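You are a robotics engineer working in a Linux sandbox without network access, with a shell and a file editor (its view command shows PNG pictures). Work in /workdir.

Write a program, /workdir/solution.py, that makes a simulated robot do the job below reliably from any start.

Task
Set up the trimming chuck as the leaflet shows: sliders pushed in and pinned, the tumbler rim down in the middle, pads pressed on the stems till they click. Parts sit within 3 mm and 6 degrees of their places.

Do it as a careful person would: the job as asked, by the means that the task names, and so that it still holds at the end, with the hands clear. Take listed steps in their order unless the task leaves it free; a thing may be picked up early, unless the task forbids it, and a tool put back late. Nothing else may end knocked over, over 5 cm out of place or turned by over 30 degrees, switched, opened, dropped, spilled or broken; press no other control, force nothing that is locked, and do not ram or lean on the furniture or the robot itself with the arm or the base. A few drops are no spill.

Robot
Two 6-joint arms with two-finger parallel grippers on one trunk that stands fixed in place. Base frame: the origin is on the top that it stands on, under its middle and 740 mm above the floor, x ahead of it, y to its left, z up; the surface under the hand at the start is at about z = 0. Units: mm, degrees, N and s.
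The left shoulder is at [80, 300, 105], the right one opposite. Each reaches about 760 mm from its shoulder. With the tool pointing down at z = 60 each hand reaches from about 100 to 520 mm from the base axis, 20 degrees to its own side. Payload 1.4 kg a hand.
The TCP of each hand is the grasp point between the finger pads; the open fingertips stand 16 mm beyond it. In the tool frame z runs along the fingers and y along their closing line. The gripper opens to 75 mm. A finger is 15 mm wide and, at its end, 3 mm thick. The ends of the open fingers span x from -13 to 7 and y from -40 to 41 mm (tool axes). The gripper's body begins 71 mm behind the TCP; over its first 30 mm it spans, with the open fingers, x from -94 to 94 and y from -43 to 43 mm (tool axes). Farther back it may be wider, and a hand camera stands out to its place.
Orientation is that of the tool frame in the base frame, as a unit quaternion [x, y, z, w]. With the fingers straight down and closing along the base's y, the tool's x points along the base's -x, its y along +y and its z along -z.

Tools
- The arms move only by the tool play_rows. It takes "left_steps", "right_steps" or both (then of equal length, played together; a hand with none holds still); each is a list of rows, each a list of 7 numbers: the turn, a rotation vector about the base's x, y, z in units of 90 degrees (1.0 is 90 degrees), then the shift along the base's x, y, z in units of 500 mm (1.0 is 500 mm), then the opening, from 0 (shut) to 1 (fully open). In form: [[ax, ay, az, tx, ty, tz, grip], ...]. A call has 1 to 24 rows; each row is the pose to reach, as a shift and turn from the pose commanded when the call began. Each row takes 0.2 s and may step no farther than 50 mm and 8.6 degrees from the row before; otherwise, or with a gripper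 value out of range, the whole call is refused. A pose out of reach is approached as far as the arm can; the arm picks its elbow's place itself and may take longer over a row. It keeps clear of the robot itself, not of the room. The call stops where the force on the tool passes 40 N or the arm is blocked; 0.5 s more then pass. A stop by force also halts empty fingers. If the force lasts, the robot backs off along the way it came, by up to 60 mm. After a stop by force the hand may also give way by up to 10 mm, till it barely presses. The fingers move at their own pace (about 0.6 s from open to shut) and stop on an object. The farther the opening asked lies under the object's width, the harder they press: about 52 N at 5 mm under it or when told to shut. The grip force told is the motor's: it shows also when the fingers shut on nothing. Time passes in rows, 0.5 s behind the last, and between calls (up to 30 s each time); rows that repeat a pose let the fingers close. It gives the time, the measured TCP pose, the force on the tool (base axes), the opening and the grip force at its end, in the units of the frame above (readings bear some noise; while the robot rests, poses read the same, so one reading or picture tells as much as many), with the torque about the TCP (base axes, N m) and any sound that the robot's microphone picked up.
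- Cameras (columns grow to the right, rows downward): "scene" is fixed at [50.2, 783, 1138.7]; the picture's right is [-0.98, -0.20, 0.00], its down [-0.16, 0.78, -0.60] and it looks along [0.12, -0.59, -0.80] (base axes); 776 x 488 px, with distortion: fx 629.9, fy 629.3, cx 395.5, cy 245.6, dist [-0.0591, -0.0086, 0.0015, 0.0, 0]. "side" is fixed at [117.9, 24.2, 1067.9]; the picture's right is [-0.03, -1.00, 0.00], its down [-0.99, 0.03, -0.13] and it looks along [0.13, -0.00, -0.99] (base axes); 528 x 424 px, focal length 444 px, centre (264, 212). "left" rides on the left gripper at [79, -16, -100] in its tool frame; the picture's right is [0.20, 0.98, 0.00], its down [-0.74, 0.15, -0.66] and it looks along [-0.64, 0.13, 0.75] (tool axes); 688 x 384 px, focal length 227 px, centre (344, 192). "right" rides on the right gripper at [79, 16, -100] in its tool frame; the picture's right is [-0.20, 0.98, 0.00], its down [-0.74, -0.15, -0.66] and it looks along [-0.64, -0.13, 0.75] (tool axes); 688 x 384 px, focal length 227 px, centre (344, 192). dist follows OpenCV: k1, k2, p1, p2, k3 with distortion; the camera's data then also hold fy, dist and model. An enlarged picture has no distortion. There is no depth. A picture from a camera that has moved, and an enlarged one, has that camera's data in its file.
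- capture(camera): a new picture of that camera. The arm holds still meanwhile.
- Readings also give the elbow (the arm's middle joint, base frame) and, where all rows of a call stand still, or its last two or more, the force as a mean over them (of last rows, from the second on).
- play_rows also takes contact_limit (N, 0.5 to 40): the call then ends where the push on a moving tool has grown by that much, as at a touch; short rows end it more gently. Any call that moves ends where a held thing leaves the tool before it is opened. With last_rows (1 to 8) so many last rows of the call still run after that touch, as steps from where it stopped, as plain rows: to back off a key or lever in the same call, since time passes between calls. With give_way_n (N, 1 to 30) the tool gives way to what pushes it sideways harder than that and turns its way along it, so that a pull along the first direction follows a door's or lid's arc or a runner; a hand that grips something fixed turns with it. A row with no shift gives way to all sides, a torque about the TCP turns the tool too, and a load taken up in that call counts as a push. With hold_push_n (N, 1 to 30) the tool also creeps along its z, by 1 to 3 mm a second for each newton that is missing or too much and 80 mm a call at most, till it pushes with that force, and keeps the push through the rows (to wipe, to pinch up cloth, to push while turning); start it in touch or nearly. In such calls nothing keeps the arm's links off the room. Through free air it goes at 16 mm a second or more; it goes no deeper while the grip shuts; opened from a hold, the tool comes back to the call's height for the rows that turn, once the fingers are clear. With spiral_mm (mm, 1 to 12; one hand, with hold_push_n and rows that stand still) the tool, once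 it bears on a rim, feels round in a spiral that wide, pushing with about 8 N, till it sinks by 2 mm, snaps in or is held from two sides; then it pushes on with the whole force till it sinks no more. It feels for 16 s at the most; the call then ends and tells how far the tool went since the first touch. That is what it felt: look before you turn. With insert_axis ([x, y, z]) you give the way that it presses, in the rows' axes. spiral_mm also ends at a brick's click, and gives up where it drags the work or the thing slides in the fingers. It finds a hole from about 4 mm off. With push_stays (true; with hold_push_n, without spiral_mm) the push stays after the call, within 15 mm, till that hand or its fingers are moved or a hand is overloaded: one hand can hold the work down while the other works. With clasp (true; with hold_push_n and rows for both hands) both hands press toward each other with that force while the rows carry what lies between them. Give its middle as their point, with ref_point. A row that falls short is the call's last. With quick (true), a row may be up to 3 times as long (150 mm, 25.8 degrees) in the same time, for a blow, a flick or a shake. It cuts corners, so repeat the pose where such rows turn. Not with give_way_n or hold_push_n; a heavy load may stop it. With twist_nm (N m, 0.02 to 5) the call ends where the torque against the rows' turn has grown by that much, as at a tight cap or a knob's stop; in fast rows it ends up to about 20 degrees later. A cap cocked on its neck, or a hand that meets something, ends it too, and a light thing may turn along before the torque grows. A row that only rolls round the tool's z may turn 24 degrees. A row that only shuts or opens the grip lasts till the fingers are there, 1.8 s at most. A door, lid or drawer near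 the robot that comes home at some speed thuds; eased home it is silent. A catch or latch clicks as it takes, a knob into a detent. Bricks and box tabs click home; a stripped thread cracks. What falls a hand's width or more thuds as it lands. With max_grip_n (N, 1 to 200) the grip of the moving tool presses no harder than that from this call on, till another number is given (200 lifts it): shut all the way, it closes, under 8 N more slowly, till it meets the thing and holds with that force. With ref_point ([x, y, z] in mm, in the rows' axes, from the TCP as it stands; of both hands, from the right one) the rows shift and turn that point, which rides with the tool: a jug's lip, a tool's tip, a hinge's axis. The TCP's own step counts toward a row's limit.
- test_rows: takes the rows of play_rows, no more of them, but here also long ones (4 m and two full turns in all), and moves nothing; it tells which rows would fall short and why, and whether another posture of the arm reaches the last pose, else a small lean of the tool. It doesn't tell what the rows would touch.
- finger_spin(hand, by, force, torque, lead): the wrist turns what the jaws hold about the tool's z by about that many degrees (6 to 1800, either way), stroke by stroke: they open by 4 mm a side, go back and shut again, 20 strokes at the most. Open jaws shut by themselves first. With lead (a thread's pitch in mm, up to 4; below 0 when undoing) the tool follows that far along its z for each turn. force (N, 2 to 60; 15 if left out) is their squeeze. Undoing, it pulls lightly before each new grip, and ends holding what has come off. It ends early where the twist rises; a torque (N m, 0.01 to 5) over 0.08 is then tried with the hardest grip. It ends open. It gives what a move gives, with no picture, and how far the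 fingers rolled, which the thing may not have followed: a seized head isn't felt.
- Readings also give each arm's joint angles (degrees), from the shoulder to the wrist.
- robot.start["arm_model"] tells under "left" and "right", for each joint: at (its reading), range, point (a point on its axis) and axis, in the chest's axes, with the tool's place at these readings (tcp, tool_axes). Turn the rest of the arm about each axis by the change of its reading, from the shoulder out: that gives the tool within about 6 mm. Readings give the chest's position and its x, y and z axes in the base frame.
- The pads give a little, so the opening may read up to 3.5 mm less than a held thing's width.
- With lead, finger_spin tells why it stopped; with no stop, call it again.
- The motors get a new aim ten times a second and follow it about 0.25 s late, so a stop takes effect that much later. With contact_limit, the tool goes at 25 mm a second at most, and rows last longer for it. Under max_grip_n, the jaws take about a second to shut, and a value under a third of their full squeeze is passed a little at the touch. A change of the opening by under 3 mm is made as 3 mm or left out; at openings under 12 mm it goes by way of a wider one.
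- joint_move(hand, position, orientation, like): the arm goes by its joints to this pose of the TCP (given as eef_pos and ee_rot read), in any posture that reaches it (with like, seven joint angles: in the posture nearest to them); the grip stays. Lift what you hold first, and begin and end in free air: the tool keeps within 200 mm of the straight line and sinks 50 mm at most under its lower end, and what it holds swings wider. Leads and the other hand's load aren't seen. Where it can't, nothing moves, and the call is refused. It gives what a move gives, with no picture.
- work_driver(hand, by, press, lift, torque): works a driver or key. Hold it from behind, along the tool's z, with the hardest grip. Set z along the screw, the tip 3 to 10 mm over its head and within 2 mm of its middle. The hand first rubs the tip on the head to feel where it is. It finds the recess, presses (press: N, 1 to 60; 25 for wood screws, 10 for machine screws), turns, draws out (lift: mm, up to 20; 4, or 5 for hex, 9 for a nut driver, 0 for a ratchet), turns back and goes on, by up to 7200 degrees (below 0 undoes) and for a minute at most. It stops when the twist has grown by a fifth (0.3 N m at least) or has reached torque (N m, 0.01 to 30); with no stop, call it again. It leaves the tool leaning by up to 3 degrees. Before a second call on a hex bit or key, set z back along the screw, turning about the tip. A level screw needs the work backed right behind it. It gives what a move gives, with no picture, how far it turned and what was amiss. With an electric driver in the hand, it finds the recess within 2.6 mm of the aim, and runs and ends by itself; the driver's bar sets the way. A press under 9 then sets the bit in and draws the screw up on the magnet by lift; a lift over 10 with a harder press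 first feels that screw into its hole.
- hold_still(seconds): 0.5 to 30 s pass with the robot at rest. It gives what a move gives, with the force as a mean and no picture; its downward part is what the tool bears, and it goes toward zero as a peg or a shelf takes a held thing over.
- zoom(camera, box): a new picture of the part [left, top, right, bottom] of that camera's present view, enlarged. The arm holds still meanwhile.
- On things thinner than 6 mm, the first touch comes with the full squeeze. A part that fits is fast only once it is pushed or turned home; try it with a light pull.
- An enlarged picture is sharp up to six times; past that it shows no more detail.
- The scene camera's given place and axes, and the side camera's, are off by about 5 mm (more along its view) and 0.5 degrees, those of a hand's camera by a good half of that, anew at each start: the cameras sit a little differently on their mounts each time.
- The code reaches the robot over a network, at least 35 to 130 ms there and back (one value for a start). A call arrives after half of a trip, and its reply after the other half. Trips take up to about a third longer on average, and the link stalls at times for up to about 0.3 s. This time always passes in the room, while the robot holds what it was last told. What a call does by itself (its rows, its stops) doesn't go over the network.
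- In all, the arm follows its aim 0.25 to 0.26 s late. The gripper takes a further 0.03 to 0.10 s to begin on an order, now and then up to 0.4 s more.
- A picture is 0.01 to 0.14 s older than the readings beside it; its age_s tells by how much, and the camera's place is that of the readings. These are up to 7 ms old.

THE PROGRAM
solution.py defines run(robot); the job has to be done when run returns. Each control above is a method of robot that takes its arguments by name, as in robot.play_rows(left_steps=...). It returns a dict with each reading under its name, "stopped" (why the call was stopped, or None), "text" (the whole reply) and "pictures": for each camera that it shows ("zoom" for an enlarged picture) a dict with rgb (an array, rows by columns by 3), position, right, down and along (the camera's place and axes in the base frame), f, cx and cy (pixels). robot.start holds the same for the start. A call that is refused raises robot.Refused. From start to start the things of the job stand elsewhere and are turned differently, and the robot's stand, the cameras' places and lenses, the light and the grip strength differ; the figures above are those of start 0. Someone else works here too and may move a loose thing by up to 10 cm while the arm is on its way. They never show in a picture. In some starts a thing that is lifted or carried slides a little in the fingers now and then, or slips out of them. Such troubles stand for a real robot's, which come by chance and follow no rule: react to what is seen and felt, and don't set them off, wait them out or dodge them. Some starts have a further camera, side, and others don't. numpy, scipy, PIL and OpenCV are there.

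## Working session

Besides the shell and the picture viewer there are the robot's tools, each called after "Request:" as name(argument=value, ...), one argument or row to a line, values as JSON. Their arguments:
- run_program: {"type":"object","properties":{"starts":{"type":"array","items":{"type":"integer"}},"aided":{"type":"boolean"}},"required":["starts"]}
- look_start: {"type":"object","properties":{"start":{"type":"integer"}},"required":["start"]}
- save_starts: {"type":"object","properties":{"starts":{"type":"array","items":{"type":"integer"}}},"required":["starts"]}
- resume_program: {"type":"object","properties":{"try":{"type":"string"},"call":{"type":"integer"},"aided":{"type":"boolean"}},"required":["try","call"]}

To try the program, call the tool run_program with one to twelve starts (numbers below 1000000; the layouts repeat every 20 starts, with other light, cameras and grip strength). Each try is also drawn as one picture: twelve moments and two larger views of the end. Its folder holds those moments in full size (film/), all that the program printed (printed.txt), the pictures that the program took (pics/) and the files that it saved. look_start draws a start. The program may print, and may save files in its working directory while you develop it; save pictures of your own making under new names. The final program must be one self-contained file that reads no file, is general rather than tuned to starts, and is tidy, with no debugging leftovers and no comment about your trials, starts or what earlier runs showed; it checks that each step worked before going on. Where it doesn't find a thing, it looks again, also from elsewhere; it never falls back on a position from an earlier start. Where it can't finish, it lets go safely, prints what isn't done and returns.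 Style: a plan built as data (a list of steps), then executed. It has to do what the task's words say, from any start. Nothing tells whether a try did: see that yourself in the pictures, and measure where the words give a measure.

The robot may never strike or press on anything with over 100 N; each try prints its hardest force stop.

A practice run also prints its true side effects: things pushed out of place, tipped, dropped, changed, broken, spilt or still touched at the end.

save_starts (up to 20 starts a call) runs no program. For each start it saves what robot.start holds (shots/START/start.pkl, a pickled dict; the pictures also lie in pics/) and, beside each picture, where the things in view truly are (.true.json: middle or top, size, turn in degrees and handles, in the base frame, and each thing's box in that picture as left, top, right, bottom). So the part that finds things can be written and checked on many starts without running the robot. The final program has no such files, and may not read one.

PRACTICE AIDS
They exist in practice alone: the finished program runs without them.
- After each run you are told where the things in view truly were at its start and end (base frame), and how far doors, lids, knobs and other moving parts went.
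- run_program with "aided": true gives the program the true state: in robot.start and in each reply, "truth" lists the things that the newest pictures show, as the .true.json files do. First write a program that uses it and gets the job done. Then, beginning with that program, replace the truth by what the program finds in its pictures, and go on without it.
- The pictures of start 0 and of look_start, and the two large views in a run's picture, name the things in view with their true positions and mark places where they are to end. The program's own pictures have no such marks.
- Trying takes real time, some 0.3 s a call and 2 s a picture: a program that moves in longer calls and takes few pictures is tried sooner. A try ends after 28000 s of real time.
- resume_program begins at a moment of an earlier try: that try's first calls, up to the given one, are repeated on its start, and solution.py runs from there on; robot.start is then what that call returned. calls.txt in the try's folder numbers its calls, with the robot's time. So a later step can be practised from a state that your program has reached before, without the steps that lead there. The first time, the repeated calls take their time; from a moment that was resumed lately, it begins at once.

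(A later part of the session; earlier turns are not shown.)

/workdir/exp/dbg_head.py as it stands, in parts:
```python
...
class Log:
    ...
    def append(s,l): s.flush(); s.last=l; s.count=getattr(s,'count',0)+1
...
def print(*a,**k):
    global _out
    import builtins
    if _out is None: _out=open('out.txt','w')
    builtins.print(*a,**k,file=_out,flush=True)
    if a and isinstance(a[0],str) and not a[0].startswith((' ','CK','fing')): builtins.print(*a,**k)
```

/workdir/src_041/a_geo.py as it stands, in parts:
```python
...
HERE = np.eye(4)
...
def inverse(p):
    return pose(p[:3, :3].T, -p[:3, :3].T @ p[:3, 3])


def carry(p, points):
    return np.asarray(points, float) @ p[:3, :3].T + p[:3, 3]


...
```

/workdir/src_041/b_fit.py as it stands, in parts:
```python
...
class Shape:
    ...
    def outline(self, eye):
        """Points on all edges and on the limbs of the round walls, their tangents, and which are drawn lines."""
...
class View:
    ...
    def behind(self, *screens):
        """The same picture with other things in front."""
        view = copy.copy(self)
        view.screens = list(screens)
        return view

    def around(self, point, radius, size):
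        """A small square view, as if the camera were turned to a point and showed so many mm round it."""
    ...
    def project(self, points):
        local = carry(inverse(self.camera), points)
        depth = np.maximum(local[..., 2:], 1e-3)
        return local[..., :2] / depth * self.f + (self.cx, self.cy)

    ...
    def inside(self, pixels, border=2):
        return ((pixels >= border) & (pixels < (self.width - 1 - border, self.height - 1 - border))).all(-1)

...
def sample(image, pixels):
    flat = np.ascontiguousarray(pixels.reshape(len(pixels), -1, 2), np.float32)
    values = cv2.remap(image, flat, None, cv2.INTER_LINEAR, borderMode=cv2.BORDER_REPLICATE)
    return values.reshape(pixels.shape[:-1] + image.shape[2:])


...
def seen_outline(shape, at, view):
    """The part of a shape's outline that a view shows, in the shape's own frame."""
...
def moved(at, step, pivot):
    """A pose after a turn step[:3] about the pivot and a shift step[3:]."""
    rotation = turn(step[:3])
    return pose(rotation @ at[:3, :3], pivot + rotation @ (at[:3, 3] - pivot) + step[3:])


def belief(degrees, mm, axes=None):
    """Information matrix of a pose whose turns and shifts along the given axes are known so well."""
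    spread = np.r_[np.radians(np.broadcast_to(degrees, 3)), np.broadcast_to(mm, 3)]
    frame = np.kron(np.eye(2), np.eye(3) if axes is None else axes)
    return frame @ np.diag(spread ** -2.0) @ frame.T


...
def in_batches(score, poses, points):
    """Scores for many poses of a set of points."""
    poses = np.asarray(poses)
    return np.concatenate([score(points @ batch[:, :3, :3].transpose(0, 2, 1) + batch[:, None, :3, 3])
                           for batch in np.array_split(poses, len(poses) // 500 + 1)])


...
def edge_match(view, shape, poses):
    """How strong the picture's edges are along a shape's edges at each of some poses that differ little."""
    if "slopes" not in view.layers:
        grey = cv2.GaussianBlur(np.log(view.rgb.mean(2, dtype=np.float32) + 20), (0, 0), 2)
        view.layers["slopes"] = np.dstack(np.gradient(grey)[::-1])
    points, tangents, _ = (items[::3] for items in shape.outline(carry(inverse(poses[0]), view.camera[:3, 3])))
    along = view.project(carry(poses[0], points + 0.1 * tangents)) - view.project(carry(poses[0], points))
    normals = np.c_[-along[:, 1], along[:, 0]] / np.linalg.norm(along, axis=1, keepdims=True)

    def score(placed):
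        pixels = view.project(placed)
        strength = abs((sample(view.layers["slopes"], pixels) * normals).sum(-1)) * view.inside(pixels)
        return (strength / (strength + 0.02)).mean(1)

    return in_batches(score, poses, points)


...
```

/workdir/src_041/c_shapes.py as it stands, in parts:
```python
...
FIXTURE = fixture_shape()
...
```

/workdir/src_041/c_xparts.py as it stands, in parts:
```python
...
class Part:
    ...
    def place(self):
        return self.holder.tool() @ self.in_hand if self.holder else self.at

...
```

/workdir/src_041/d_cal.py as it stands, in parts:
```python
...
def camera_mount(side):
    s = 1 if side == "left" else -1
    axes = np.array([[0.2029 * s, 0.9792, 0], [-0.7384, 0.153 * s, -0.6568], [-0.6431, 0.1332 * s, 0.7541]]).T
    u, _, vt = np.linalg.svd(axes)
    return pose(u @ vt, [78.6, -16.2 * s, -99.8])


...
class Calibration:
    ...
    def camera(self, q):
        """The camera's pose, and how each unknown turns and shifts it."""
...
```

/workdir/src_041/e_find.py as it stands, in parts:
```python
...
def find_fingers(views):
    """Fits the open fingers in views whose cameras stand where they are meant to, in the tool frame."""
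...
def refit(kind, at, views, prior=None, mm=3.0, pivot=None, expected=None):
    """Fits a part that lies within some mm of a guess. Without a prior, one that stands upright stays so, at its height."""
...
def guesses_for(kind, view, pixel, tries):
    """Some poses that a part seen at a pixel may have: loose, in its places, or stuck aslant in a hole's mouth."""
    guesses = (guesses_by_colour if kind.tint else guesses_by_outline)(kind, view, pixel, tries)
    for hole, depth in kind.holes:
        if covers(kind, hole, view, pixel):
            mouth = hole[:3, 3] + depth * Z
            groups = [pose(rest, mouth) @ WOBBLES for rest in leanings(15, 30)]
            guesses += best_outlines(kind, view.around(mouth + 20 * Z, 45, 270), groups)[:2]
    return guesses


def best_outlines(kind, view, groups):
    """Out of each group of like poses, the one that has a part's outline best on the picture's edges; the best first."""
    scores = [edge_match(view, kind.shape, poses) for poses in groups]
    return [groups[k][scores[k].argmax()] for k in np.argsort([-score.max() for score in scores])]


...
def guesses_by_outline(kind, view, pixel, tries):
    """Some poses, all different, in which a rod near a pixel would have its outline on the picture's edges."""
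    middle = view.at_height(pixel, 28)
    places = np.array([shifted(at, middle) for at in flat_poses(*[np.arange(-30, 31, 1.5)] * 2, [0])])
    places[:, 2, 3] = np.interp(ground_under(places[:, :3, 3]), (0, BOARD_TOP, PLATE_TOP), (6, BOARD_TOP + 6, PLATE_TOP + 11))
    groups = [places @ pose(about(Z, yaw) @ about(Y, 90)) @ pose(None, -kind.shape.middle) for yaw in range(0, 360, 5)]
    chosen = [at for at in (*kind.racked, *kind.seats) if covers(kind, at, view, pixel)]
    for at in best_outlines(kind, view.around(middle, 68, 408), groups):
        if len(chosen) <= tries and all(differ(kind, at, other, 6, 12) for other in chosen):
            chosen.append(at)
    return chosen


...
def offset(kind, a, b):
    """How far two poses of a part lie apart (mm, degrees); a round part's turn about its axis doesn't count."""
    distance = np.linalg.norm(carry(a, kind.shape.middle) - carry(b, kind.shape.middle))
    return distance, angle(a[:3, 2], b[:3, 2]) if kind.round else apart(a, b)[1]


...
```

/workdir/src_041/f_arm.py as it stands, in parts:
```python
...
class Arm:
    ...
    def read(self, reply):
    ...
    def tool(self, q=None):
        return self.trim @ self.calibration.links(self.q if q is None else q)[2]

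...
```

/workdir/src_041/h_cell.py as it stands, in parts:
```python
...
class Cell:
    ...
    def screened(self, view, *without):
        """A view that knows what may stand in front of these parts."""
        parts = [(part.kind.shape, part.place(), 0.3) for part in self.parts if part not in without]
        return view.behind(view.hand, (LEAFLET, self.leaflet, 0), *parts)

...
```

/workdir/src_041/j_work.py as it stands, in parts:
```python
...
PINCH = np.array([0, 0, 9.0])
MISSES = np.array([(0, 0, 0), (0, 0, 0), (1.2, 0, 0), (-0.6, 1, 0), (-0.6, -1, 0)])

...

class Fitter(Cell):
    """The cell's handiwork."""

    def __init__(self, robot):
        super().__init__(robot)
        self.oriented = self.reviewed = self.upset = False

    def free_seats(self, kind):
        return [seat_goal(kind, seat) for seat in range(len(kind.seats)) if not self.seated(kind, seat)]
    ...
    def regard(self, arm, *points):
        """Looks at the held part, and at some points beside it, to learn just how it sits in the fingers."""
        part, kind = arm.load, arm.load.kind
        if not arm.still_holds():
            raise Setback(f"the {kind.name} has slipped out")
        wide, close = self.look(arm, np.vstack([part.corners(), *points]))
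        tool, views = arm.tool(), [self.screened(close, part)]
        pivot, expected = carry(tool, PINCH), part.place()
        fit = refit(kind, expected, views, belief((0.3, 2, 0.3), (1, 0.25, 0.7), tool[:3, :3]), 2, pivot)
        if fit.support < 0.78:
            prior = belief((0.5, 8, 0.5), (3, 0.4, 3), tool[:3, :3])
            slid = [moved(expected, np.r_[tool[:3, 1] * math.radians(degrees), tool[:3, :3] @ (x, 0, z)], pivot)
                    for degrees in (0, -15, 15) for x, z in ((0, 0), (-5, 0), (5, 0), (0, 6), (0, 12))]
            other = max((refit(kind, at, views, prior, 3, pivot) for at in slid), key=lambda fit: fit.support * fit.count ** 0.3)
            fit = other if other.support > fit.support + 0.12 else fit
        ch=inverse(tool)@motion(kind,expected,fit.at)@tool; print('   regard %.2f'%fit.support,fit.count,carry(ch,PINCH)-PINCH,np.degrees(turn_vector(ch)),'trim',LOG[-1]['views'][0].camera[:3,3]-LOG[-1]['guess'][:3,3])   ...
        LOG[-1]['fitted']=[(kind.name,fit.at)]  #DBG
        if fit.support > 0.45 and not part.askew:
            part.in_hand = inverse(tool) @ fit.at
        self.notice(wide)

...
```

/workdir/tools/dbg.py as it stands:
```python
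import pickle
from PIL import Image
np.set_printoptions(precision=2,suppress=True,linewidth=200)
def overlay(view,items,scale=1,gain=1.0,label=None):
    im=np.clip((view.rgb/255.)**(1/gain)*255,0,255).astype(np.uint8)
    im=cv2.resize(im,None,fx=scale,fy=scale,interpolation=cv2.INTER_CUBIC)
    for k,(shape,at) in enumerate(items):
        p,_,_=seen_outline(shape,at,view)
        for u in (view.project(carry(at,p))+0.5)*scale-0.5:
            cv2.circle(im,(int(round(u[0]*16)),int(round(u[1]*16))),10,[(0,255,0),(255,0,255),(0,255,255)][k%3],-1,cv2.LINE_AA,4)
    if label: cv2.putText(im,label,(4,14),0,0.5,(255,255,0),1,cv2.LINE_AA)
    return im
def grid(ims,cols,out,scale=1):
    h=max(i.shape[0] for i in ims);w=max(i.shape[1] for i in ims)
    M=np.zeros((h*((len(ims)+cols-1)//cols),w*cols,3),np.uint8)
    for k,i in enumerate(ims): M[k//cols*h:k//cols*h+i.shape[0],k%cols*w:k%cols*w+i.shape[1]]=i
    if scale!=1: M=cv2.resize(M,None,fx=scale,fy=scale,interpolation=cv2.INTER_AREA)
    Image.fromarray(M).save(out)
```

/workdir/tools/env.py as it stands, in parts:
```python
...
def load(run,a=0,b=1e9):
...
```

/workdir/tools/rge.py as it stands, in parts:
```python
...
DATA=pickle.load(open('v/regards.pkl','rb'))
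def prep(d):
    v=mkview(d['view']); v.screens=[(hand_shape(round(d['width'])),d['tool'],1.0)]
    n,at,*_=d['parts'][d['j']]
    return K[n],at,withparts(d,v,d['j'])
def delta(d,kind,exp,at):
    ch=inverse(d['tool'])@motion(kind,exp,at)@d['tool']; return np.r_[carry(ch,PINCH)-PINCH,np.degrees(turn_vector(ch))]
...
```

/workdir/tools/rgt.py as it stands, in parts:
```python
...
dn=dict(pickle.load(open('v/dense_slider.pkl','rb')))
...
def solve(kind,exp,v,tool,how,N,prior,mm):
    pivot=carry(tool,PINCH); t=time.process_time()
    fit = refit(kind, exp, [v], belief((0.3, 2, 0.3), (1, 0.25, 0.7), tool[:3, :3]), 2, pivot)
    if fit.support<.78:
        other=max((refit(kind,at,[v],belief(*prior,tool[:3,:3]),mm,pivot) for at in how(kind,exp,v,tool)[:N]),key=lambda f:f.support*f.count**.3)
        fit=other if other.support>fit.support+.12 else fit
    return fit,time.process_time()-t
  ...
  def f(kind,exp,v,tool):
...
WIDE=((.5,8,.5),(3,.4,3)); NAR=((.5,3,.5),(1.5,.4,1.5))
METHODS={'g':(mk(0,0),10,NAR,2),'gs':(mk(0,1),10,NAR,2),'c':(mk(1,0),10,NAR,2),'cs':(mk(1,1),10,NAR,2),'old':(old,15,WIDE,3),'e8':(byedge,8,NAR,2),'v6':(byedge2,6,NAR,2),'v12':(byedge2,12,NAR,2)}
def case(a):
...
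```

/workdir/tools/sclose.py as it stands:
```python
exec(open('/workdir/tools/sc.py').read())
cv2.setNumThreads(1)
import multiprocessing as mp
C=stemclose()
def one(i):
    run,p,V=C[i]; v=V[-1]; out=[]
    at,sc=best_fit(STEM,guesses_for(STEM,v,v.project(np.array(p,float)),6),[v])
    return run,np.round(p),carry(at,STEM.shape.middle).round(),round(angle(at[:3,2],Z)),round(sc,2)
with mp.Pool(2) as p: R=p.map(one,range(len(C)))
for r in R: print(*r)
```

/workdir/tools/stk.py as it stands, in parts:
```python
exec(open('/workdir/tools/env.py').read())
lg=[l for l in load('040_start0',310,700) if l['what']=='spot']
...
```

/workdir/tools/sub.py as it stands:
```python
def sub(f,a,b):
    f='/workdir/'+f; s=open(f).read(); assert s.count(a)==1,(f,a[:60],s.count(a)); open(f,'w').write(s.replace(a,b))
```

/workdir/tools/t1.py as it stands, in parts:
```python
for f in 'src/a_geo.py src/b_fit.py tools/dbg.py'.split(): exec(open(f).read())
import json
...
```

```bash
cd /workdir; sed -i 's/^C=stemclose()/C=[(r,p,[v]) for r,p,V in stemclose() for v in V[:4]]/' tools/sclose.py; time OMP_NUM_THREADS=1 python tools/sclose.py > v/sclose_old.txt; wc -l v/sclose_old.txt; head -3 v/sclose_old.txt
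python - <<'E'
exec(open('/workdir/tools/sub.py').read())
sub('src/b_fit.py','''    """How strong the picture's edges are along a shape's edges at each of some poses that differ little."""
    if "slopes" not in view.layers:
        grey = cv2.GaussianBlur(np.log(view.rgb.mean(2, dtype=np.float32) + 20), (0, 0), 2)
        view.layers["slopes"] = np.dstack(np.gradient(grey)[::-1])
    points, tangents, _ = (items[::3] for items in shape.outline(carry(inverse(poses[0]), view.camera[:3, 3])))
    along = view.project(carry(poses[0], points + 0.1 * tangents)) - view.project(carry(poses[0], points))
    normals = np.c_[-along[:, 1], along[:, 0]] / np.linalg.norm(along, axis=1, keepdims=True)

    def score(placed):
        pixels = view.project(placed)
        strength = abs((sample(view.layers["slopes"], pixels) * normals).sum(-1)) * view.inside(pixels)
        return (strength / (strength + 0.02)).mean(1)

    return in_batches(score, poses, points)
''','''    """How strong the picture's edges are along a shape's outline at each of some poses that differ little."""
    if "slopes" not in view.layers:
        light = cv2.GaussianBlur(np.log(view.rgb.astype(np.float32) + 20), (0, 0), 2)
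        view.layers["slopes"] = np.gradient(light, axis=(1, 0))
    middle = poses[len(poses) // 2]
    points, tangents, _ = (items[::3] for items in seen_outline(shape, middle, view))
    along = view.project(carry(middle, points + 0.1 * tangents)) - view.project(carry(middle, points))
    along /= np.linalg.norm(along, axis=1, keepdims=True)

    def score(placed):
        pixels = view.project(placed)
        rightward, downward = (sample(slopes, pixels) for slopes in view.layers["slopes"])
        strength = np.linalg.norm(downward * along[:, :1] - rightward * along[:, 1:], axis=-1) * view.inside(pixels)
        return (strength / (strength + 0.035)).mean(1)

    return in_batches(score, poses, points) if len(points) else np.zeros(len(poses))
''')
sub('src/e_find.py','best_outlines(kind, view.around(mouth + 20 * Z, 45, 270), groups)','best_outlines(kind, view.behind().around(mouth + 20 * Z, 45, 270), groups)')
sub('src/e_find.py','best_outlines(kind, view.around(middle, 68, 408), groups)','best_outlines(kind, view.behind().around(middle, 68, 408), groups)')
sub('src/j_work.py','''            prior = belief((0.5, 8, 0.5), (3, 0.4, 3), tool[:3, :3])
            slid = [moved(expected, np.r_[tool[:3, 1] * math.radians(degrees), tool[:3, :3] @ (x, 0, z)], pivot)
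                    for degrees in (0, -15, 15) for x, z in ((0, 0), (-5, 0), (5, 0), (0, 6), (0, 12))]
            other = max((refit(kind, at, views, prior, 3, pivot) for at in slid), key=lambda fit: fit.support * fit.count ** 0.3)
''','''            prior, radius = belief((0.5, 3, 0.5), (1.5, 0.4, 1.5), tool[:3, :3]), kind.shape.radius + 16
            slid = best_outlines(kind, views[0].around(part.middle(), radius, int(7 * radius)), tool @ SLIDES @ part.in_hand)
            other = max((refit(kind, at, views, prior, 2, pivot) for at in slid[:12]), key=lambda fit: fit.support * fit.count ** 0.3)
''')
sub('src/j_work.py','''MISSES =''','''SLIDES = np.array([[moved(HERE, np.array([0, pitch, 0, x, 0, z]), PINCH) for z in np.arange(-4.5, 14, 1.5) for x in range(-8, 9)]
                   for pitch in np.radians(range(-36, 37, 4))])
MISSES =''')
s=open('tools/rgt.py').read()
s=s.replace("WIDE=(","""def new(kind,exp,v,tool):
    radius=kind.shape.radius+16
    return best_outlines(kind, v.around(carry(exp,kind.shape.middle), radius, int(7 * radius)), tool @ SLIDES @ inverse(tool)@exp)
WIDE=(""",1).replace("METHODS={","METHODS={'new':(new,12,NAR,2),")
open('tools/rgt.py','w').write(s)
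E
time OMP_NUM_THREADS=1 python tools/sclose.py > v/sclose_new.txt; python tools/stk.py > v/stk_new.txt; paste v/stk_old.txt v/stk_new.txt | awk '{gsub(/inside[^s]*s?e?[^s]*s?e?\]/,""); print}' | cut -c1-130 | awk 'NR%3==1'
```

```text
21 v/sclose_old.txt
034_start2 [ 1.  7. 39.] [17. 46. 40.] 97 0.36
034_start2 [ 1.  7. 39.] [12. 47. 40.] 89 0.42
034_start2 [ 1.  7. 39.] [-21. -35.  73.] 0 0.93
312 [  82.9 -182.1   45.2] tilt 23 merit 0.96  tilt 23 merit 0.97  1.9s
332 [  81.6 -180.7   48.1] tilt 23 merit 0.86  tilt 23 merit 0.86  2.1s
354 [  83.3 -181.6   45.5] tilt 23 merit 0.96  tilt 23 merit 0.96  2.5s
376 [  74.7 -174.4   46.7] tilt 39 merit 0.50  1.9s	376 [  75.  -174.7   46.8] tilt 36 merit 0.53  2.7s
409 [  83.8 -180.8   44.9] tilt 23 merit 0.94  tilt 23 merit 0.94  2.3s
415 [  82.5 -181.3   46.1] tilt 23 merit 0.94  tilt 23 merit 0.94  2.5s
443 [  83.7 -181.2   45.1] tilt 23 merit 0.93  tilt 24 merit 0.91  2.2s
485 [  81.8 -179.6   45.8] tilt 25 merit 0.87  tilt 23 merit 0.89  2.7s
625 [  83.  -181.7   45.4] tilt 23 merit 0.94  tilt 23 merit 0.94  2.6s
642 [  83.  -181.5   45.9] tilt 23 merit 0.89  tilt 23 merit 0.90  2.4s
670 [  80.7 -179.3   49.1] tilt 22 merit 0.70  2.0s	670 [  81.7 -179.9   47.4] tilt 23 merit 0.89  2.2s
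real	0m27.850s
user	0m48.932s
sys	0m0.443s

real	0m29.639s
user	0m50.316s
sys	0m0.490s
```

```bash
cd /workdir; paste v/sclose_old.txt <(cut -d']' -f2- v/sclose_new.txt); cat > tools/fing.py <<'E'
exec(open('/workdir/tools/env.py').read())
import multiprocessing as mp
cv2.setNumThreads(1)
def one(run):
    lg=[l for l in load(run,0,45) if 'views' in l and len(l['views'])==2]
    old=[x for x in open(f'runs/{run}/out.txt') if x.startswith('fingers')]
    out=[]
    for side,o in zip(('left','right'),old):
        vs=[l['views'][1].behind() for l in lg if l['side']==side][:4]
        for v in vs: v.camera=camera_mount(side)
        fit=find_fingers(vs); d=(inverse(fit.at)@camera_mount(side))[:3,3]-camera_mount(side)[:3,3]
        o=o.replace('[',' ').replace(']',' ').split(); out.append((round(fit.support-float(o[1]),2),float(np.abs(d-np.array(o[2:],float)).max().round(2))))
    return run,out
runs=[os.path.basename(r) for r in sorted(glob.glob('runs/0*')) if os.path.basename(r)[:3] in('028','029','030','031','039','041')]
with mp.Pool(2) as p:
    for r in p.imap(one,runs): print(r[0],[tuple(map(float,x)) for x in r[1]],end=' | ')
E
OMP_NUM_THREADS=1 python tools/fing.py
```

```text
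034_start2 [ 1.  7. 39.] [17. 46. 40.] 97 0.36	 [-1.  3. 41.] 89 0.38
034_start2 [ 1.  7. 39.] [12. 47. 40.] 89 0.42	 [13. 45. 40.] 94 0.49
034_start2 [ 1.  7. 39.] [-21. -35.  73.] 0 0.93	 [-21. -35.  73.] 0 0.93
034_start2 [ 1.  7. 39.] [-21. -36.  74.] 0 0.85	 [-21. -36.  74.] 0 0.85
034_start4 [  84. -110.   18.] [  83. -110.   18.] 90 0.53	 [  83. -110.   18.] 90 0.53
034_start13 [20. 41. 40.] [41. -0. 74.] 0 0.77	 [41. -0. 74.] 0 0.77
034_start13 [20. 41. 40.] [-27.  41.  83.] 23 0.55	 [17. 39. 39.] 92 0.56
034_start13 [20. 41. 40.] [23. 43. 40.] 91 0.54	 [23. 43. 40.] 91 0.54
034_start15 [-4. 11. 39.] [ 3. 13. 39.] 88 0.43	 [ 3. 13. 39.] 88 0.43
035_start2 [-59. -79.  45.] [-59. -79.  44.] 99 0.66	 [-59. -79.  44.] 99 0.66
035_start2 [-59. -79.  45.] [-60. -78.  45.] 97 0.59	 [-60. -78.  45.] 97 0.59
035_start2 [-59. -79.  45.] [-59. -79.  44.] 99 0.63	 [-59. -79.  44.] 99 0.63
035_start2 [-59. -79.  45.] [-58. -80.  41.] 96 0.55	 [-58. -79.  40.] 97 0.47
035_start13 [  47. -146.   18.] [  37. -176.   46.] 1 0.42	 [  38. -176.   44.] 1 0.9
035_start13 [  47. -146.   18.] [  39. -175.   43.] 1 0.85	 [  39. -175.   43.] 1 0.85
035_start13 [  47. -146.   18.] [  47. -146.   18.] 90 0.67	 [  47. -146.   18.] 90 0.67
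035_start13 [  47. -146.   18.] [  31. -173.   48.] 23 0.63	 [  32. -174.   48.] 23 0.63
035_start9 [  53. -121.   18.] [  46. -113.   18.] 87 0.09	 [  42. -112.   19.] 95 0.03
035_start9 [  53. -121.   18.] [  40. -175.   42.] 1 0.94	 [  39. -175.   43.] 1 0.96
035_start9 [  53. -121.   18.] [  54. -123.   17.] 88 0.54	 [  54. -123.   17.] 88 0.54
035_start9 [  53. -121.   18.] [  53. -121.   19.] 91 0.73	 [  53. -121.   19.] 91 0.73
028_start66 [(-0.0, 0.0), (0.0, 0.0)] | 028_start67 [(-0.0, 0.01), (-0.01, 0.0)] | 028_start68 [(-0.0, 0.0), (-0.0, 0.01)] | 028_start77 [(-0.0, 0.0), (-0.0, 0.0)] | 028_start79 [(-0.01, 0.0), (-0.0, 0.01)] | 029_start41 [(0.0, 0.01), (-0.0, 0.0)] | 029_start44 [(-0.0, 0.01), (-0.0, 0.0)] | 029_start50 [(-0.0, 0.0), (0.01, 0.0)] | 029_start52 [(-0.0, 0.01), (0.0, 0.0)] | 029_start53 [(-0.0, 0.0), (0.0, 0.01)] | 030_start54 [(-0.0, 0.0), (-0.0, 0.0)] | 030_start55 [(0.0, 0.0), (-0.0, 0.01)] | 030_start58 [(-0.0, 0.0), (-0.0, 0.0)] | 030_start60 [(-0.0, 0.0), (-0.0, 0.0)] | 030_start62 [(-0.01, 0.0), (0.0, 0.01)] | 031_start101 [(0.0, 0.0), (-0.0, 0.0)] | 031_start102 [(0.0, 0.0), (-0.0, 0.0)] | 031_start103 [(-0.0, 0.01), (0.0, 0.01)] | 031_start104 [(-0.0, 0.01), (-0.0, 0.0)] | 031_start105 [(0.0, 0.0), (-0.0, 0.01)] | 031_start106 [(0.0, 0.0), (-0.0, 0.01)] | 039_start207 [(-0.0, 0.01), (0.0, 0.01)] | 039_start216 [(-0.0, 0.0), (-0.0, 0.0)] | 039_start219 [(-0.0, 0.01), (-0.0, 0.0)] | 039_start227 [(-0.0, 0.01), (-0.0, 0.0)] | 039_start236 [(0.0, 0.01), (-0.0, 0.01)] | 039_start239 [(0.0, 0.0), (-0.0, 0.01)] | 041_start0 [(-0.0, 0.01), (-0.0, 0.0)] | 041_start12 [(0.0, 0.01), (0.0, 0.01)] | 041_start17 [(0.0, 0.01), (0.01, 0.0)] | 041_start25 [(0.0, 0.0), (0.0, 0.0)] | 041_start3 [(-0.0, 0.01), (0.01, 0.0)] | 041_start6 [(0.0, 0.01), (-0.0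, 0.01)] | 
```

```bash
cd /workdir; OMP_NUM_THREADS=1 python tools/rgt.py slider 60 new; for k in pin stem tumbler pad; do OMP_NUM_THREADS=1 python tools/rgt.py $k 36 old new; done
```

```text
1047 {'new': array([0.17, 0.03, 0.82, 0.97])}
2499 {'new': array([0.19, 0.02, 0.8 , 0.95])}
1678 {'new': array([2.13, 0.71, 0.68, 1.01])}
slider big new bad 2/60 median [0.06 0.05] t 1.01 [1040, 566]
slider small new bad 2/60 median [0.16 0.07] t 0.59 [1926, 961]
pin big old bad 2/36 median [0.17 0.06] t 0.62 [1057, 2464]
pin big new bad 2/36 median [0.21 0.07] t 0.59 [2422, 1460]
pin small old bad 0/36 median [0.27 0.09] t 0.19 []
pin small new bad 1/36 median [0.27 0.09] t 0.18 [2427]
stem big old bad 6/36 median [0.32 0.13] t 0.77 [2066, 1267, 1817, 1320, 1469, 1777]
stem big new bad 3/36 median [0.22 0.1 ] t 0.74 [1817, 1469, 1323]
stem small old bad 0/36 median [0.3  0.12] t 0.37 []
stem small new bad 2/36 median [0.3  0.13] t 0.35 [1817, 1323]
tumbler big old bad 0/36 median [0.15 0.06] t 0.80 []
tumbler big new bad 0/36 median [0.16 0.07] t 0.80 []
tumbler small old bad 0/36 median [0.11 0.05] t 0.20 []
tumbler small new bad 0/36 median [0.12 0.05] t 0.20 []
pad big old bad 12/36 median [0.77 0.28] t 0.71 [2038, 2387, 1476, 1034, 1789, 709, 2264, 990]
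pad big new bad 11/36 median [0.62 0.29] t 0.67 [2038, 2387, 1476, 1789, 1997, 709, 2264, 1913]
pad small old bad 2/36 median [0.46 0.16] t 0.67 [1997, 1783]
pad small new bad 3/36 median [0.29 0.17] t 0.64 [1997, 990, 1783]
```

```bash
cd /workdir; cat > tools/rgv.py <<'E'
import sys; KS=[int(a) for a in sys.argv[1:]]; sys.argv=sys.argv[:1]
exec(open('tools/rgt.py').read().split("if __name__=='__main__':\n    rng")[0])
ims=[]
for k in KS:
    d=DATA[k]; kind,exp,v=prep(d); tool=d['tool']; pivot=carry(tool,PINCH)
    truth=max(dn[k],key=lambda r:r[0]*r[1]**.3)[4] if k in dn else d['fitted']
    f0=refit(kind,truth,[v],belief((.3,.5,.3),.3,tool[:3,:3]),2,pivot)
    fits=sorted((refit(kind,at,[v],belief(*NAR,tool[:3,:3]),2,pivot) for at in new(kind,truth,v,tool)[:12]),key=lambda f:-f.support*f.count**.3)
    print(k,d['run'],d['n'],kind.name,'truth %.2f %d'%(f0.support,f0.count),*['| %.2f %d %s'%(f.support,f.count,delta(d,kind,truth,f.at)[[0,2,4]].round(1)) for f in fits[:4]])
    ims.append(overlay(v,[(kind.shape,truth),(kind.shape,fits[0].at)],gain=1.5,label=str(k)))
grid(ims,3,'v/a.png',.72)
E
python tools/rgv.py 1926 961 2427 1817 1323 1997 990 1783 2038
```

```text
1926 039_start219 76 slider truth 0.74 342 | 0.70 324 [  3.   -2.8 -11. ] | 0.67 313 [ 0.2 -0.4  3. ] | 0.67 311 [ 0.1 -0.3  3.2] | 0.63 290 [ 3.4 -6.6 -8.4]
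961 032_start1 100 slider truth 0.83 199 | 0.82 198 [ 0. -0.  0.] | 0.73 191 [  8.3   4.2 -36.4] | 0.73 166 [-0.8  0.2  4.7] | 0.70 175 [ 0.6 -0.3 -2.8]
2427 041_start17 586 pin truth 0.76 109 | 0.82 118 [-1.7  2.7  1.6] | 0.80 114 [-0.8  1.2  0.9] | 0.78 112 [ 0.6 -0.7 -1.3] | 0.77 110 [ 0.1 -0.1 -0.1]
1817 037_start7 359 stem truth 0.62 186 | 0.99 269 [-2.6  1.4 -7.6] | 0.77 219 [-2.4  1.6 -6.9] | 0.60 180 [-0.5  0.7  0.3] | 0.58 155 [ -2.6  -0.  -10. ]
1323 035_start13 504 stem truth 0.76 179 | 0.53 123 [-1.3  0.2  1.8] | 0.51 87 [  0.7  -5.2 -25.7] | 0.47 80 [  0.5  -4.9 -25.1] | 0.47 81 [ -0.1  -4.1 -22.3]
1997 039_start227 368 pad truth 0.67 105 | 0.63 96 [-2.3  3.8 -3.7] | 0.59 89 [-2.1  2.8 -0.7] | 0.57 86 [-1.9  2.5 -0.5] | 0.57 85 [-1.9  2.5 -0.4]
990 032_start1 387 pad truth 0.59 94 | 0.61 99 [ 0.1 -0.2  0.1] | 0.59 102 [  1.8   0.5 -38.6] | 0.58 93 [-1.5  2.4 -6.3] | 0.58 93 [-1.5  2.7 -8.4]
1783 037_start2 403 pad truth 0.55 83 | 0.60 97 [-1.2  2.2 -7.6] | 0.60 97 [-1.2  2.4 -8.3] | 0.58 88 [ 0.2 -0.3  0. ] | 0.57 92 [-1.4  2.8 -9.5]
2038 039_start236 361 pad truth 0.55 81 | 0.59 96 [-1.5  2.5 -7.5] | 0.58 83 [-0.1  0.2 -0. ] | 0.56 90 [-1.6  2.8 -8.2] | 0.57 82 [-0.2  0.3 -0.2]
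```

View /workdir/v/a.png

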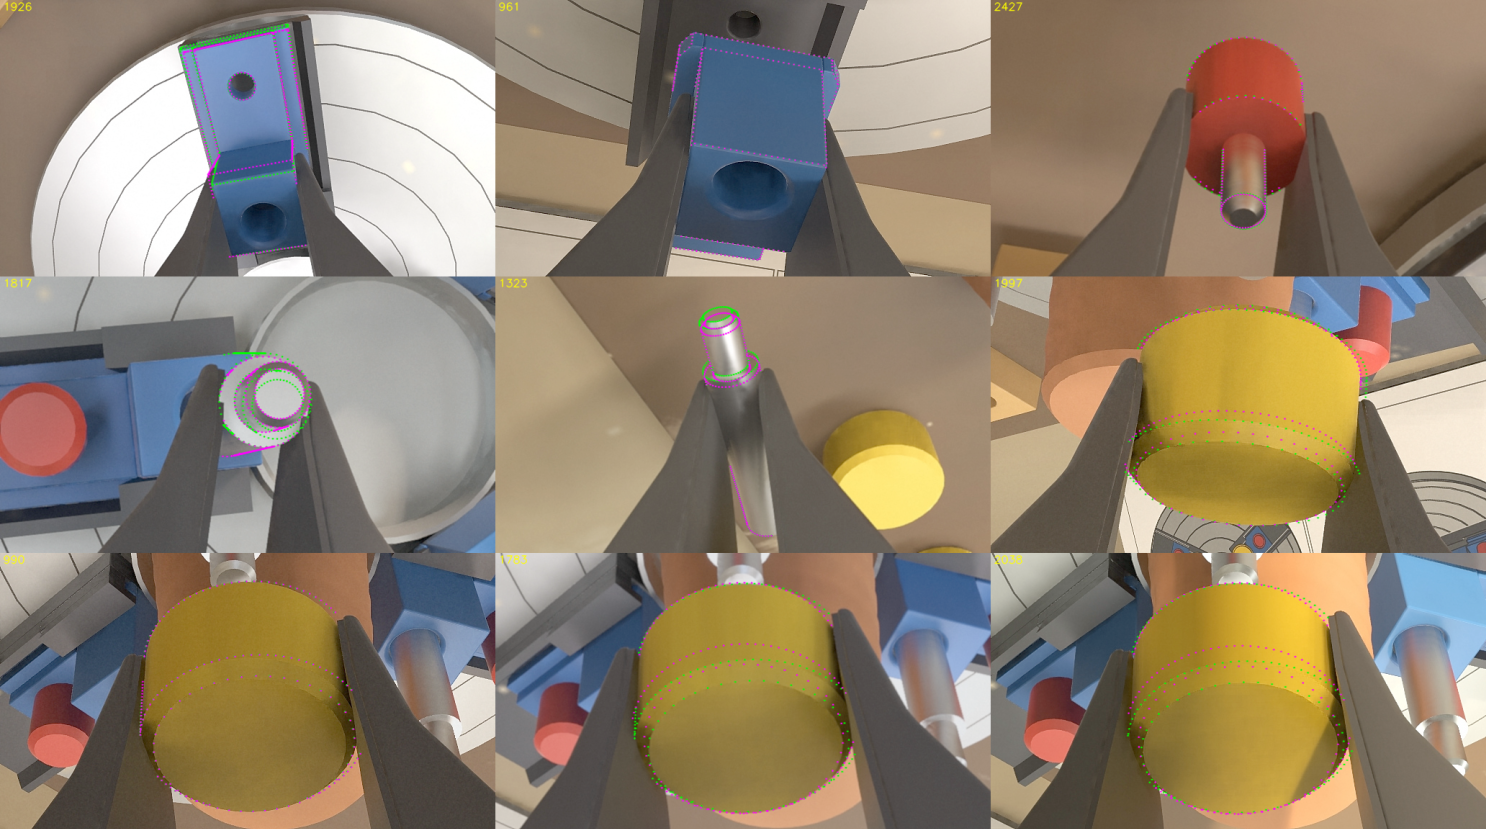

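```bash
cd /workdir; python - <<'E'
exec(open('/workdir/tools/sub.py').read())
sub('src/j_work.py','''class Fitter(Cell):''','''def fit_in_hand(kind, tool, in_hand, view):
    """Fits a held part. It may have slid in the fingers, but the more it would have turned, the better that has to show."""
    expected, pivot, radius = tool @ in_hand, carry(tool, PINCH), kind.shape.radius + 16
    fit = refit(kind, expected, [view], belief((0.3, 2, 0.3), (1, 0.25, 0.7), tool[:3, :3]), 2, pivot)
    if fit.support > 0.78:
        return fit
    small, groups = view.around(carry(expected, kind.shape.middle), radius, int(7 * radius)), tool @ SLIDES @ in_hand
    slid = [refit(kind, at, [view], belief((0.5, 3, 0.5), (1.5, 0.4, 1.5), tool[:3, :3]), 2, pivot)
            for at in best_outlines(kind, small, groups[:5]) + best_outlines(kind, small, groups[5:])[:8]]
    trust = [1, *np.interp([offset(kind, expected, other.at)[1] for other in slid], (3, 8), (0.88, 0.77))]
    return max(zip([fit, *slid], trust), key=lambda pair: pair[0].support * pair[0].count ** 0.3 * pair[1])[0]


class Fitter(Cell):''')
sub('src/j_work.py','''                   for pitch in np.radians(range(-36, 37, 4))])''','''                   for pitch in np.radians((0, -2, 2, -5, 5, *range(8, 37, 4), *range(-8, -37, -4)))])''')
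s=open('src/j_work.py').read()
a=s.index("        tool, views = arm.tool(), [self.screened(close, part)]"); b=s.index("        ch=inverse(tool)@motion")
s=s[:a]+"        fit = fit_in_hand(kind, arm.tool(), part.in_hand, self.screened(close, part))\n        tool,expected=arm.tool(),part.place()  #DBG\n"+s[b:]
s=s.replace("part.in_hand = inverse(tool) @ fit.at","part.in_hand = inverse(arm.tool()) @ fit.at")
open('src/j_work.py','w').write(s)
s=open('tools/rgt.py').read()
s=s.replace("    fit = refit(kind, exp, [v]","    if how is None: return fit_in_hand(kind,tool,inverse(tool)@exp,v),time.process_time()-t\n    fit = refit(kind, exp, [v]").replace("METHODS={","METHODS={'src':(None,0,0,0),")
open('tools/rgt.py','w').write(s)
E
OMP_NUM_THREADS=1 python tools/rgt.py slider 140 src; for k in pin stem tumbler pad; do OMP_NUM_THREADS=1 python tools/rgt.py $k 60 src; done
```

```text
1047 {'src': array([0.17, 0.03, 0.82, 1.07])}
2499 {'src': array([0.01, 0.  , 0.82, 1.03])}
1678 {'src': array([0.1 , 0.02, 0.78, 1.05])}
slider big src bad 6/140 median [0.07 0.04] t 1.05 [2396, 1040, 245, 566, 125, 1879]
slider small src bad 0/140 median [0.12 0.04] t 0.59 []
pin big src bad 0/60 median [0.22 0.06] t 0.61 []
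pin small src bad 0/60 median [0.33 0.09] t 0.17 []
stem big src bad 5/60 median [0.24 0.11] t 0.74 [1817, 1469, 1323, 1813, 1776]
stem small src bad 2/60 median [0.32 0.13] t 0.33 [1817, 1776]
tumbler big src bad 1/58 median [0.18 0.08] t 0.88 [1906]
tumbler small src bad 0/58 median [0.16 0.06] t 0.23 []
pad big src bad 14/60 median [0.49 0.24] t 0.72 [2038, 1476, 1789, 1997, 709, 2264, 1913, 990]
pad small src bad 7/60 median [0.42 0.14] t 0.67 [1997, 709, 2264, 1783, 1872, 1786, 2144]
```

```bash
cd /workdir; python - <<'E'
exec(open('/workdir/tools/sub.py').read())
sub('src/j_work.py','''    trust = [1, *np.interp([offset(kind, expected, other.at)[1] for other in slid], (3, 8), (0.88, 0.77))]''',
'''    trust = [1, *np.interp([np.dot(offset(kind, expected, other.at), (1, 0.3)) for other in slid], (1.5, 4), (0.86, 0.74))]''')
sub('src/j_work.py','but the more it would have turned, the better','but the farther it would have, the better')
E
OMP_NUM_THREADS=1 python tools/rgt.py slider 140 src; for k in stem pad; do OMP_NUM_THREADS=1 python tools/rgt.py $k 60 old src; done
```

```text
1047 {'src': array([0.05, 0.01, 0.81, 1.  ])}
2499 {'src': array([0.01, 0.  , 0.82, 0.92])}
1678 {'src': array([2.13, 0.71, 0.68, 0.84])}
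slider big src bad 6/140 median [0.07 0.04] t 1.02 [2396, 1402, 1040, 566, 125, 1879]
slider small src bad 0/140 median [0.12 0.04] t 0.57 []
stem big old bad 9/60 median [0.28 0.14] t 0.67 [2066, 1267, 1817, 1320, 1469, 1777, 1552, 1813]
stem big src bad 5/60 median [0.2 0.1] t 0.70 [1817, 1469, 1323, 1813, 1776]
stem small old bad 1/60 median [0.32 0.11] t 0.31 [1776]
stem small src bad 1/60 median [0.33 0.14] t 0.32 [1817]
pad big old bad 17/60 median [0.77 0.23] t 0.66 [2038, 2387, 1476, 1034, 1789, 709, 2264, 990]
pad big src bad 13/60 median [0.49 0.24] t 0.68 [2038, 1476, 1789, 1997, 709, 2264, 1913, 990]
pad small old bad 2/60 median [0.44 0.15] t 0.55 [1783, 1872]
pad small src bad 4/60 median [0.4  0.13] t 0.56 [1997, 990, 1783, 1872]
```

```bash
cd /workdir; cat > tools/lk.py <<'E'
# stats of fixture fits in looks
import glob,pickle,os,numpy as np
for r in sorted(glob.glob('runs/0*')):
    run=os.path.basename(r)
    if run[:3]<'027' or not os.path.exists(r+'/log.pkl'): continue
    f=open(r+'/log.pkl','rb'); out=[]; N=0
    try:
        while 1:
            l=pickle.load(f)
            if not isinstance(l,dict) or l.get('what')!='look': continue
            ft=l['fit']; N+=1; tot=ft['count']/max(ft['support'],1e-3); cam=l['guess']
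            if ft['support']<.6 and tot>450: out.append('%d:%.2f/%d'%(l['n'],ft['support'],tot))
    except (EOFError,pickle.UnpicklingError): pass
    if out: print(run,N,' '.join(out[:14]),len(out))
E
python tools/lk.py
```

```text
035_start2 870 96:0.60/973 1
037_start11 785 2067:0.08/1653 1
037_start13 835 307:0.51/762 311:0.50/681 314:0.44/752 316:0.52/846 322:0.46/1525 324:0.51/797 328:0.57/676 342:0.55/743 353:0.52/642 364:0.52/680 367:0.56/590 375:0.45/1423 400:0.53/894 416:0.54/659 71
037_start19 1065 261:0.48/1521 264:0.48/1284 277:0.38/1438 279:0.43/1504 284:0.44/1436 290:0.36/1395 296:0.41/1705 302:0.35/1729 306:0.40/1850 312:0.42/1366 318:0.48/1074 325:0.51/1492 327:0.43/1413 331:0.47/1157 705
037_start2 106 96:0.59/977 1
039_start216 120 370:0.59/1736 381:0.60/1034 2
041_start6 86 139:0.38/955 142:0.32/1053 146:0.24/1011 154:0.24/1123 158:0.38/1580 162:0.38/1309 169:0.40/1087 172:0.24/1503 180:0.25/1664 185:0.22/1385 188:0.18/1453 191:0.23/1345 195:0.23/1183 199:0.25/1449 55
```

```bash
cd /workdir; for r in 037_start19:2[3-7] 037_start13:[23][089]; do run=${r%:*}; echo == $run; grep -n "^CK" runs/$run/out.txt | grep -E "CK ${r#*:}[0-9] " | head -4; done; awk '/^CK 2[34][0-9] /{f=1} f{print; n++} n>28{exit}' runs/037_start19/out.txt | grep -v approach | cut -c1-150;  echo; awk '/^CK 2[89][0-9] /{f=1} f{print; n++} n>34{exit}' runs/037_start13/out.txt | grep -v approach| cut -c1-150
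```

```text
== 037_start19
145:CK 234 look 50 t=378 cpu=61 MB 220
== 037_start13
121:CK 204 look 46 t=315 cpu=38 MB 196
CK 234 look 50 t=378 cpu=61 MB 220
 take stem [  90.  -175.    41.9] right to 2 cost 2.0 lean 0
   study stem [  89.99 -174.97   41.68] tilt 0 merit 0.93 first 0.93 
   study stem [  90.33 -175.01   41.34] tilt 0 merit 0.86 first 0.86 
   closed 10.7 59.2 [-0.21  0.    0.28]
   regard 0.93 231 [-0.28 -0.16 -0.65] [ 0.18  0.04 -0.  ] trim [ 0.56 -0.81  0.48]
 put stem 2 [-20.5  -35.51  43.7 ] tilt 0
   regard 0.92 230 [ 0.14  0.04 -0.19] [-0.07 -0.07 -0.  ] trim [-0.4   0.27 -0.27]
DROP stem [-19.33 -34.67 102.81]
Trouble with 'set stem 1 in its slider': the right arm was stopped: the thing left the tool
   regard 0.30 75 [ 0.5   0.06 -0.16] [-0.14 -0.22 -0.  ] trim [  2.62 -12.88   3.35]
   id pin new [-41. -58.  52.] tilt 0 merit 0.92 views 1
 put stem 1 [-20.5   35.51  43.7 ] tilt 0
   regard 0.41 103 [ 1.78 -0.13  0.1 ] [0.05 2.25 0.  ] trim [0. 0. 0.]
   id slider new [-37. -29.  44.] tilt 98 merit 0.34 views 1
   id pin new [-45. -38.  52.] tilt 0 merit 0.90 views 1
   id pin new [-27.  85.  44.] tilt 0 merit 0.49 views 1
   id pin new [67.  6. 52.] tilt 0 merit 0.81 views 1
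Trouble with 'set stem 1 in its slider': the right arm doesn't get where it should
```

```bash
cd /workdir; cat > /tmp/t.py <<'E'
exec(open('tools/env.py').read())
ims=[]
for run,n in (('039_start216',370),('039_start216',381),('037_start13',311),('037_start2',96)):
    l=[l for l in load(run,n,n) if 'views' in l][0]; ims.append(overlay(l['views'][0],[(FIXTURE,HERE)],label='%s %d %.2f'%(run,n,l['fit']['support'])))
grid(ims,2,'v/a.png')
E
python /tmp/t.py
```

```text
(no output)
```

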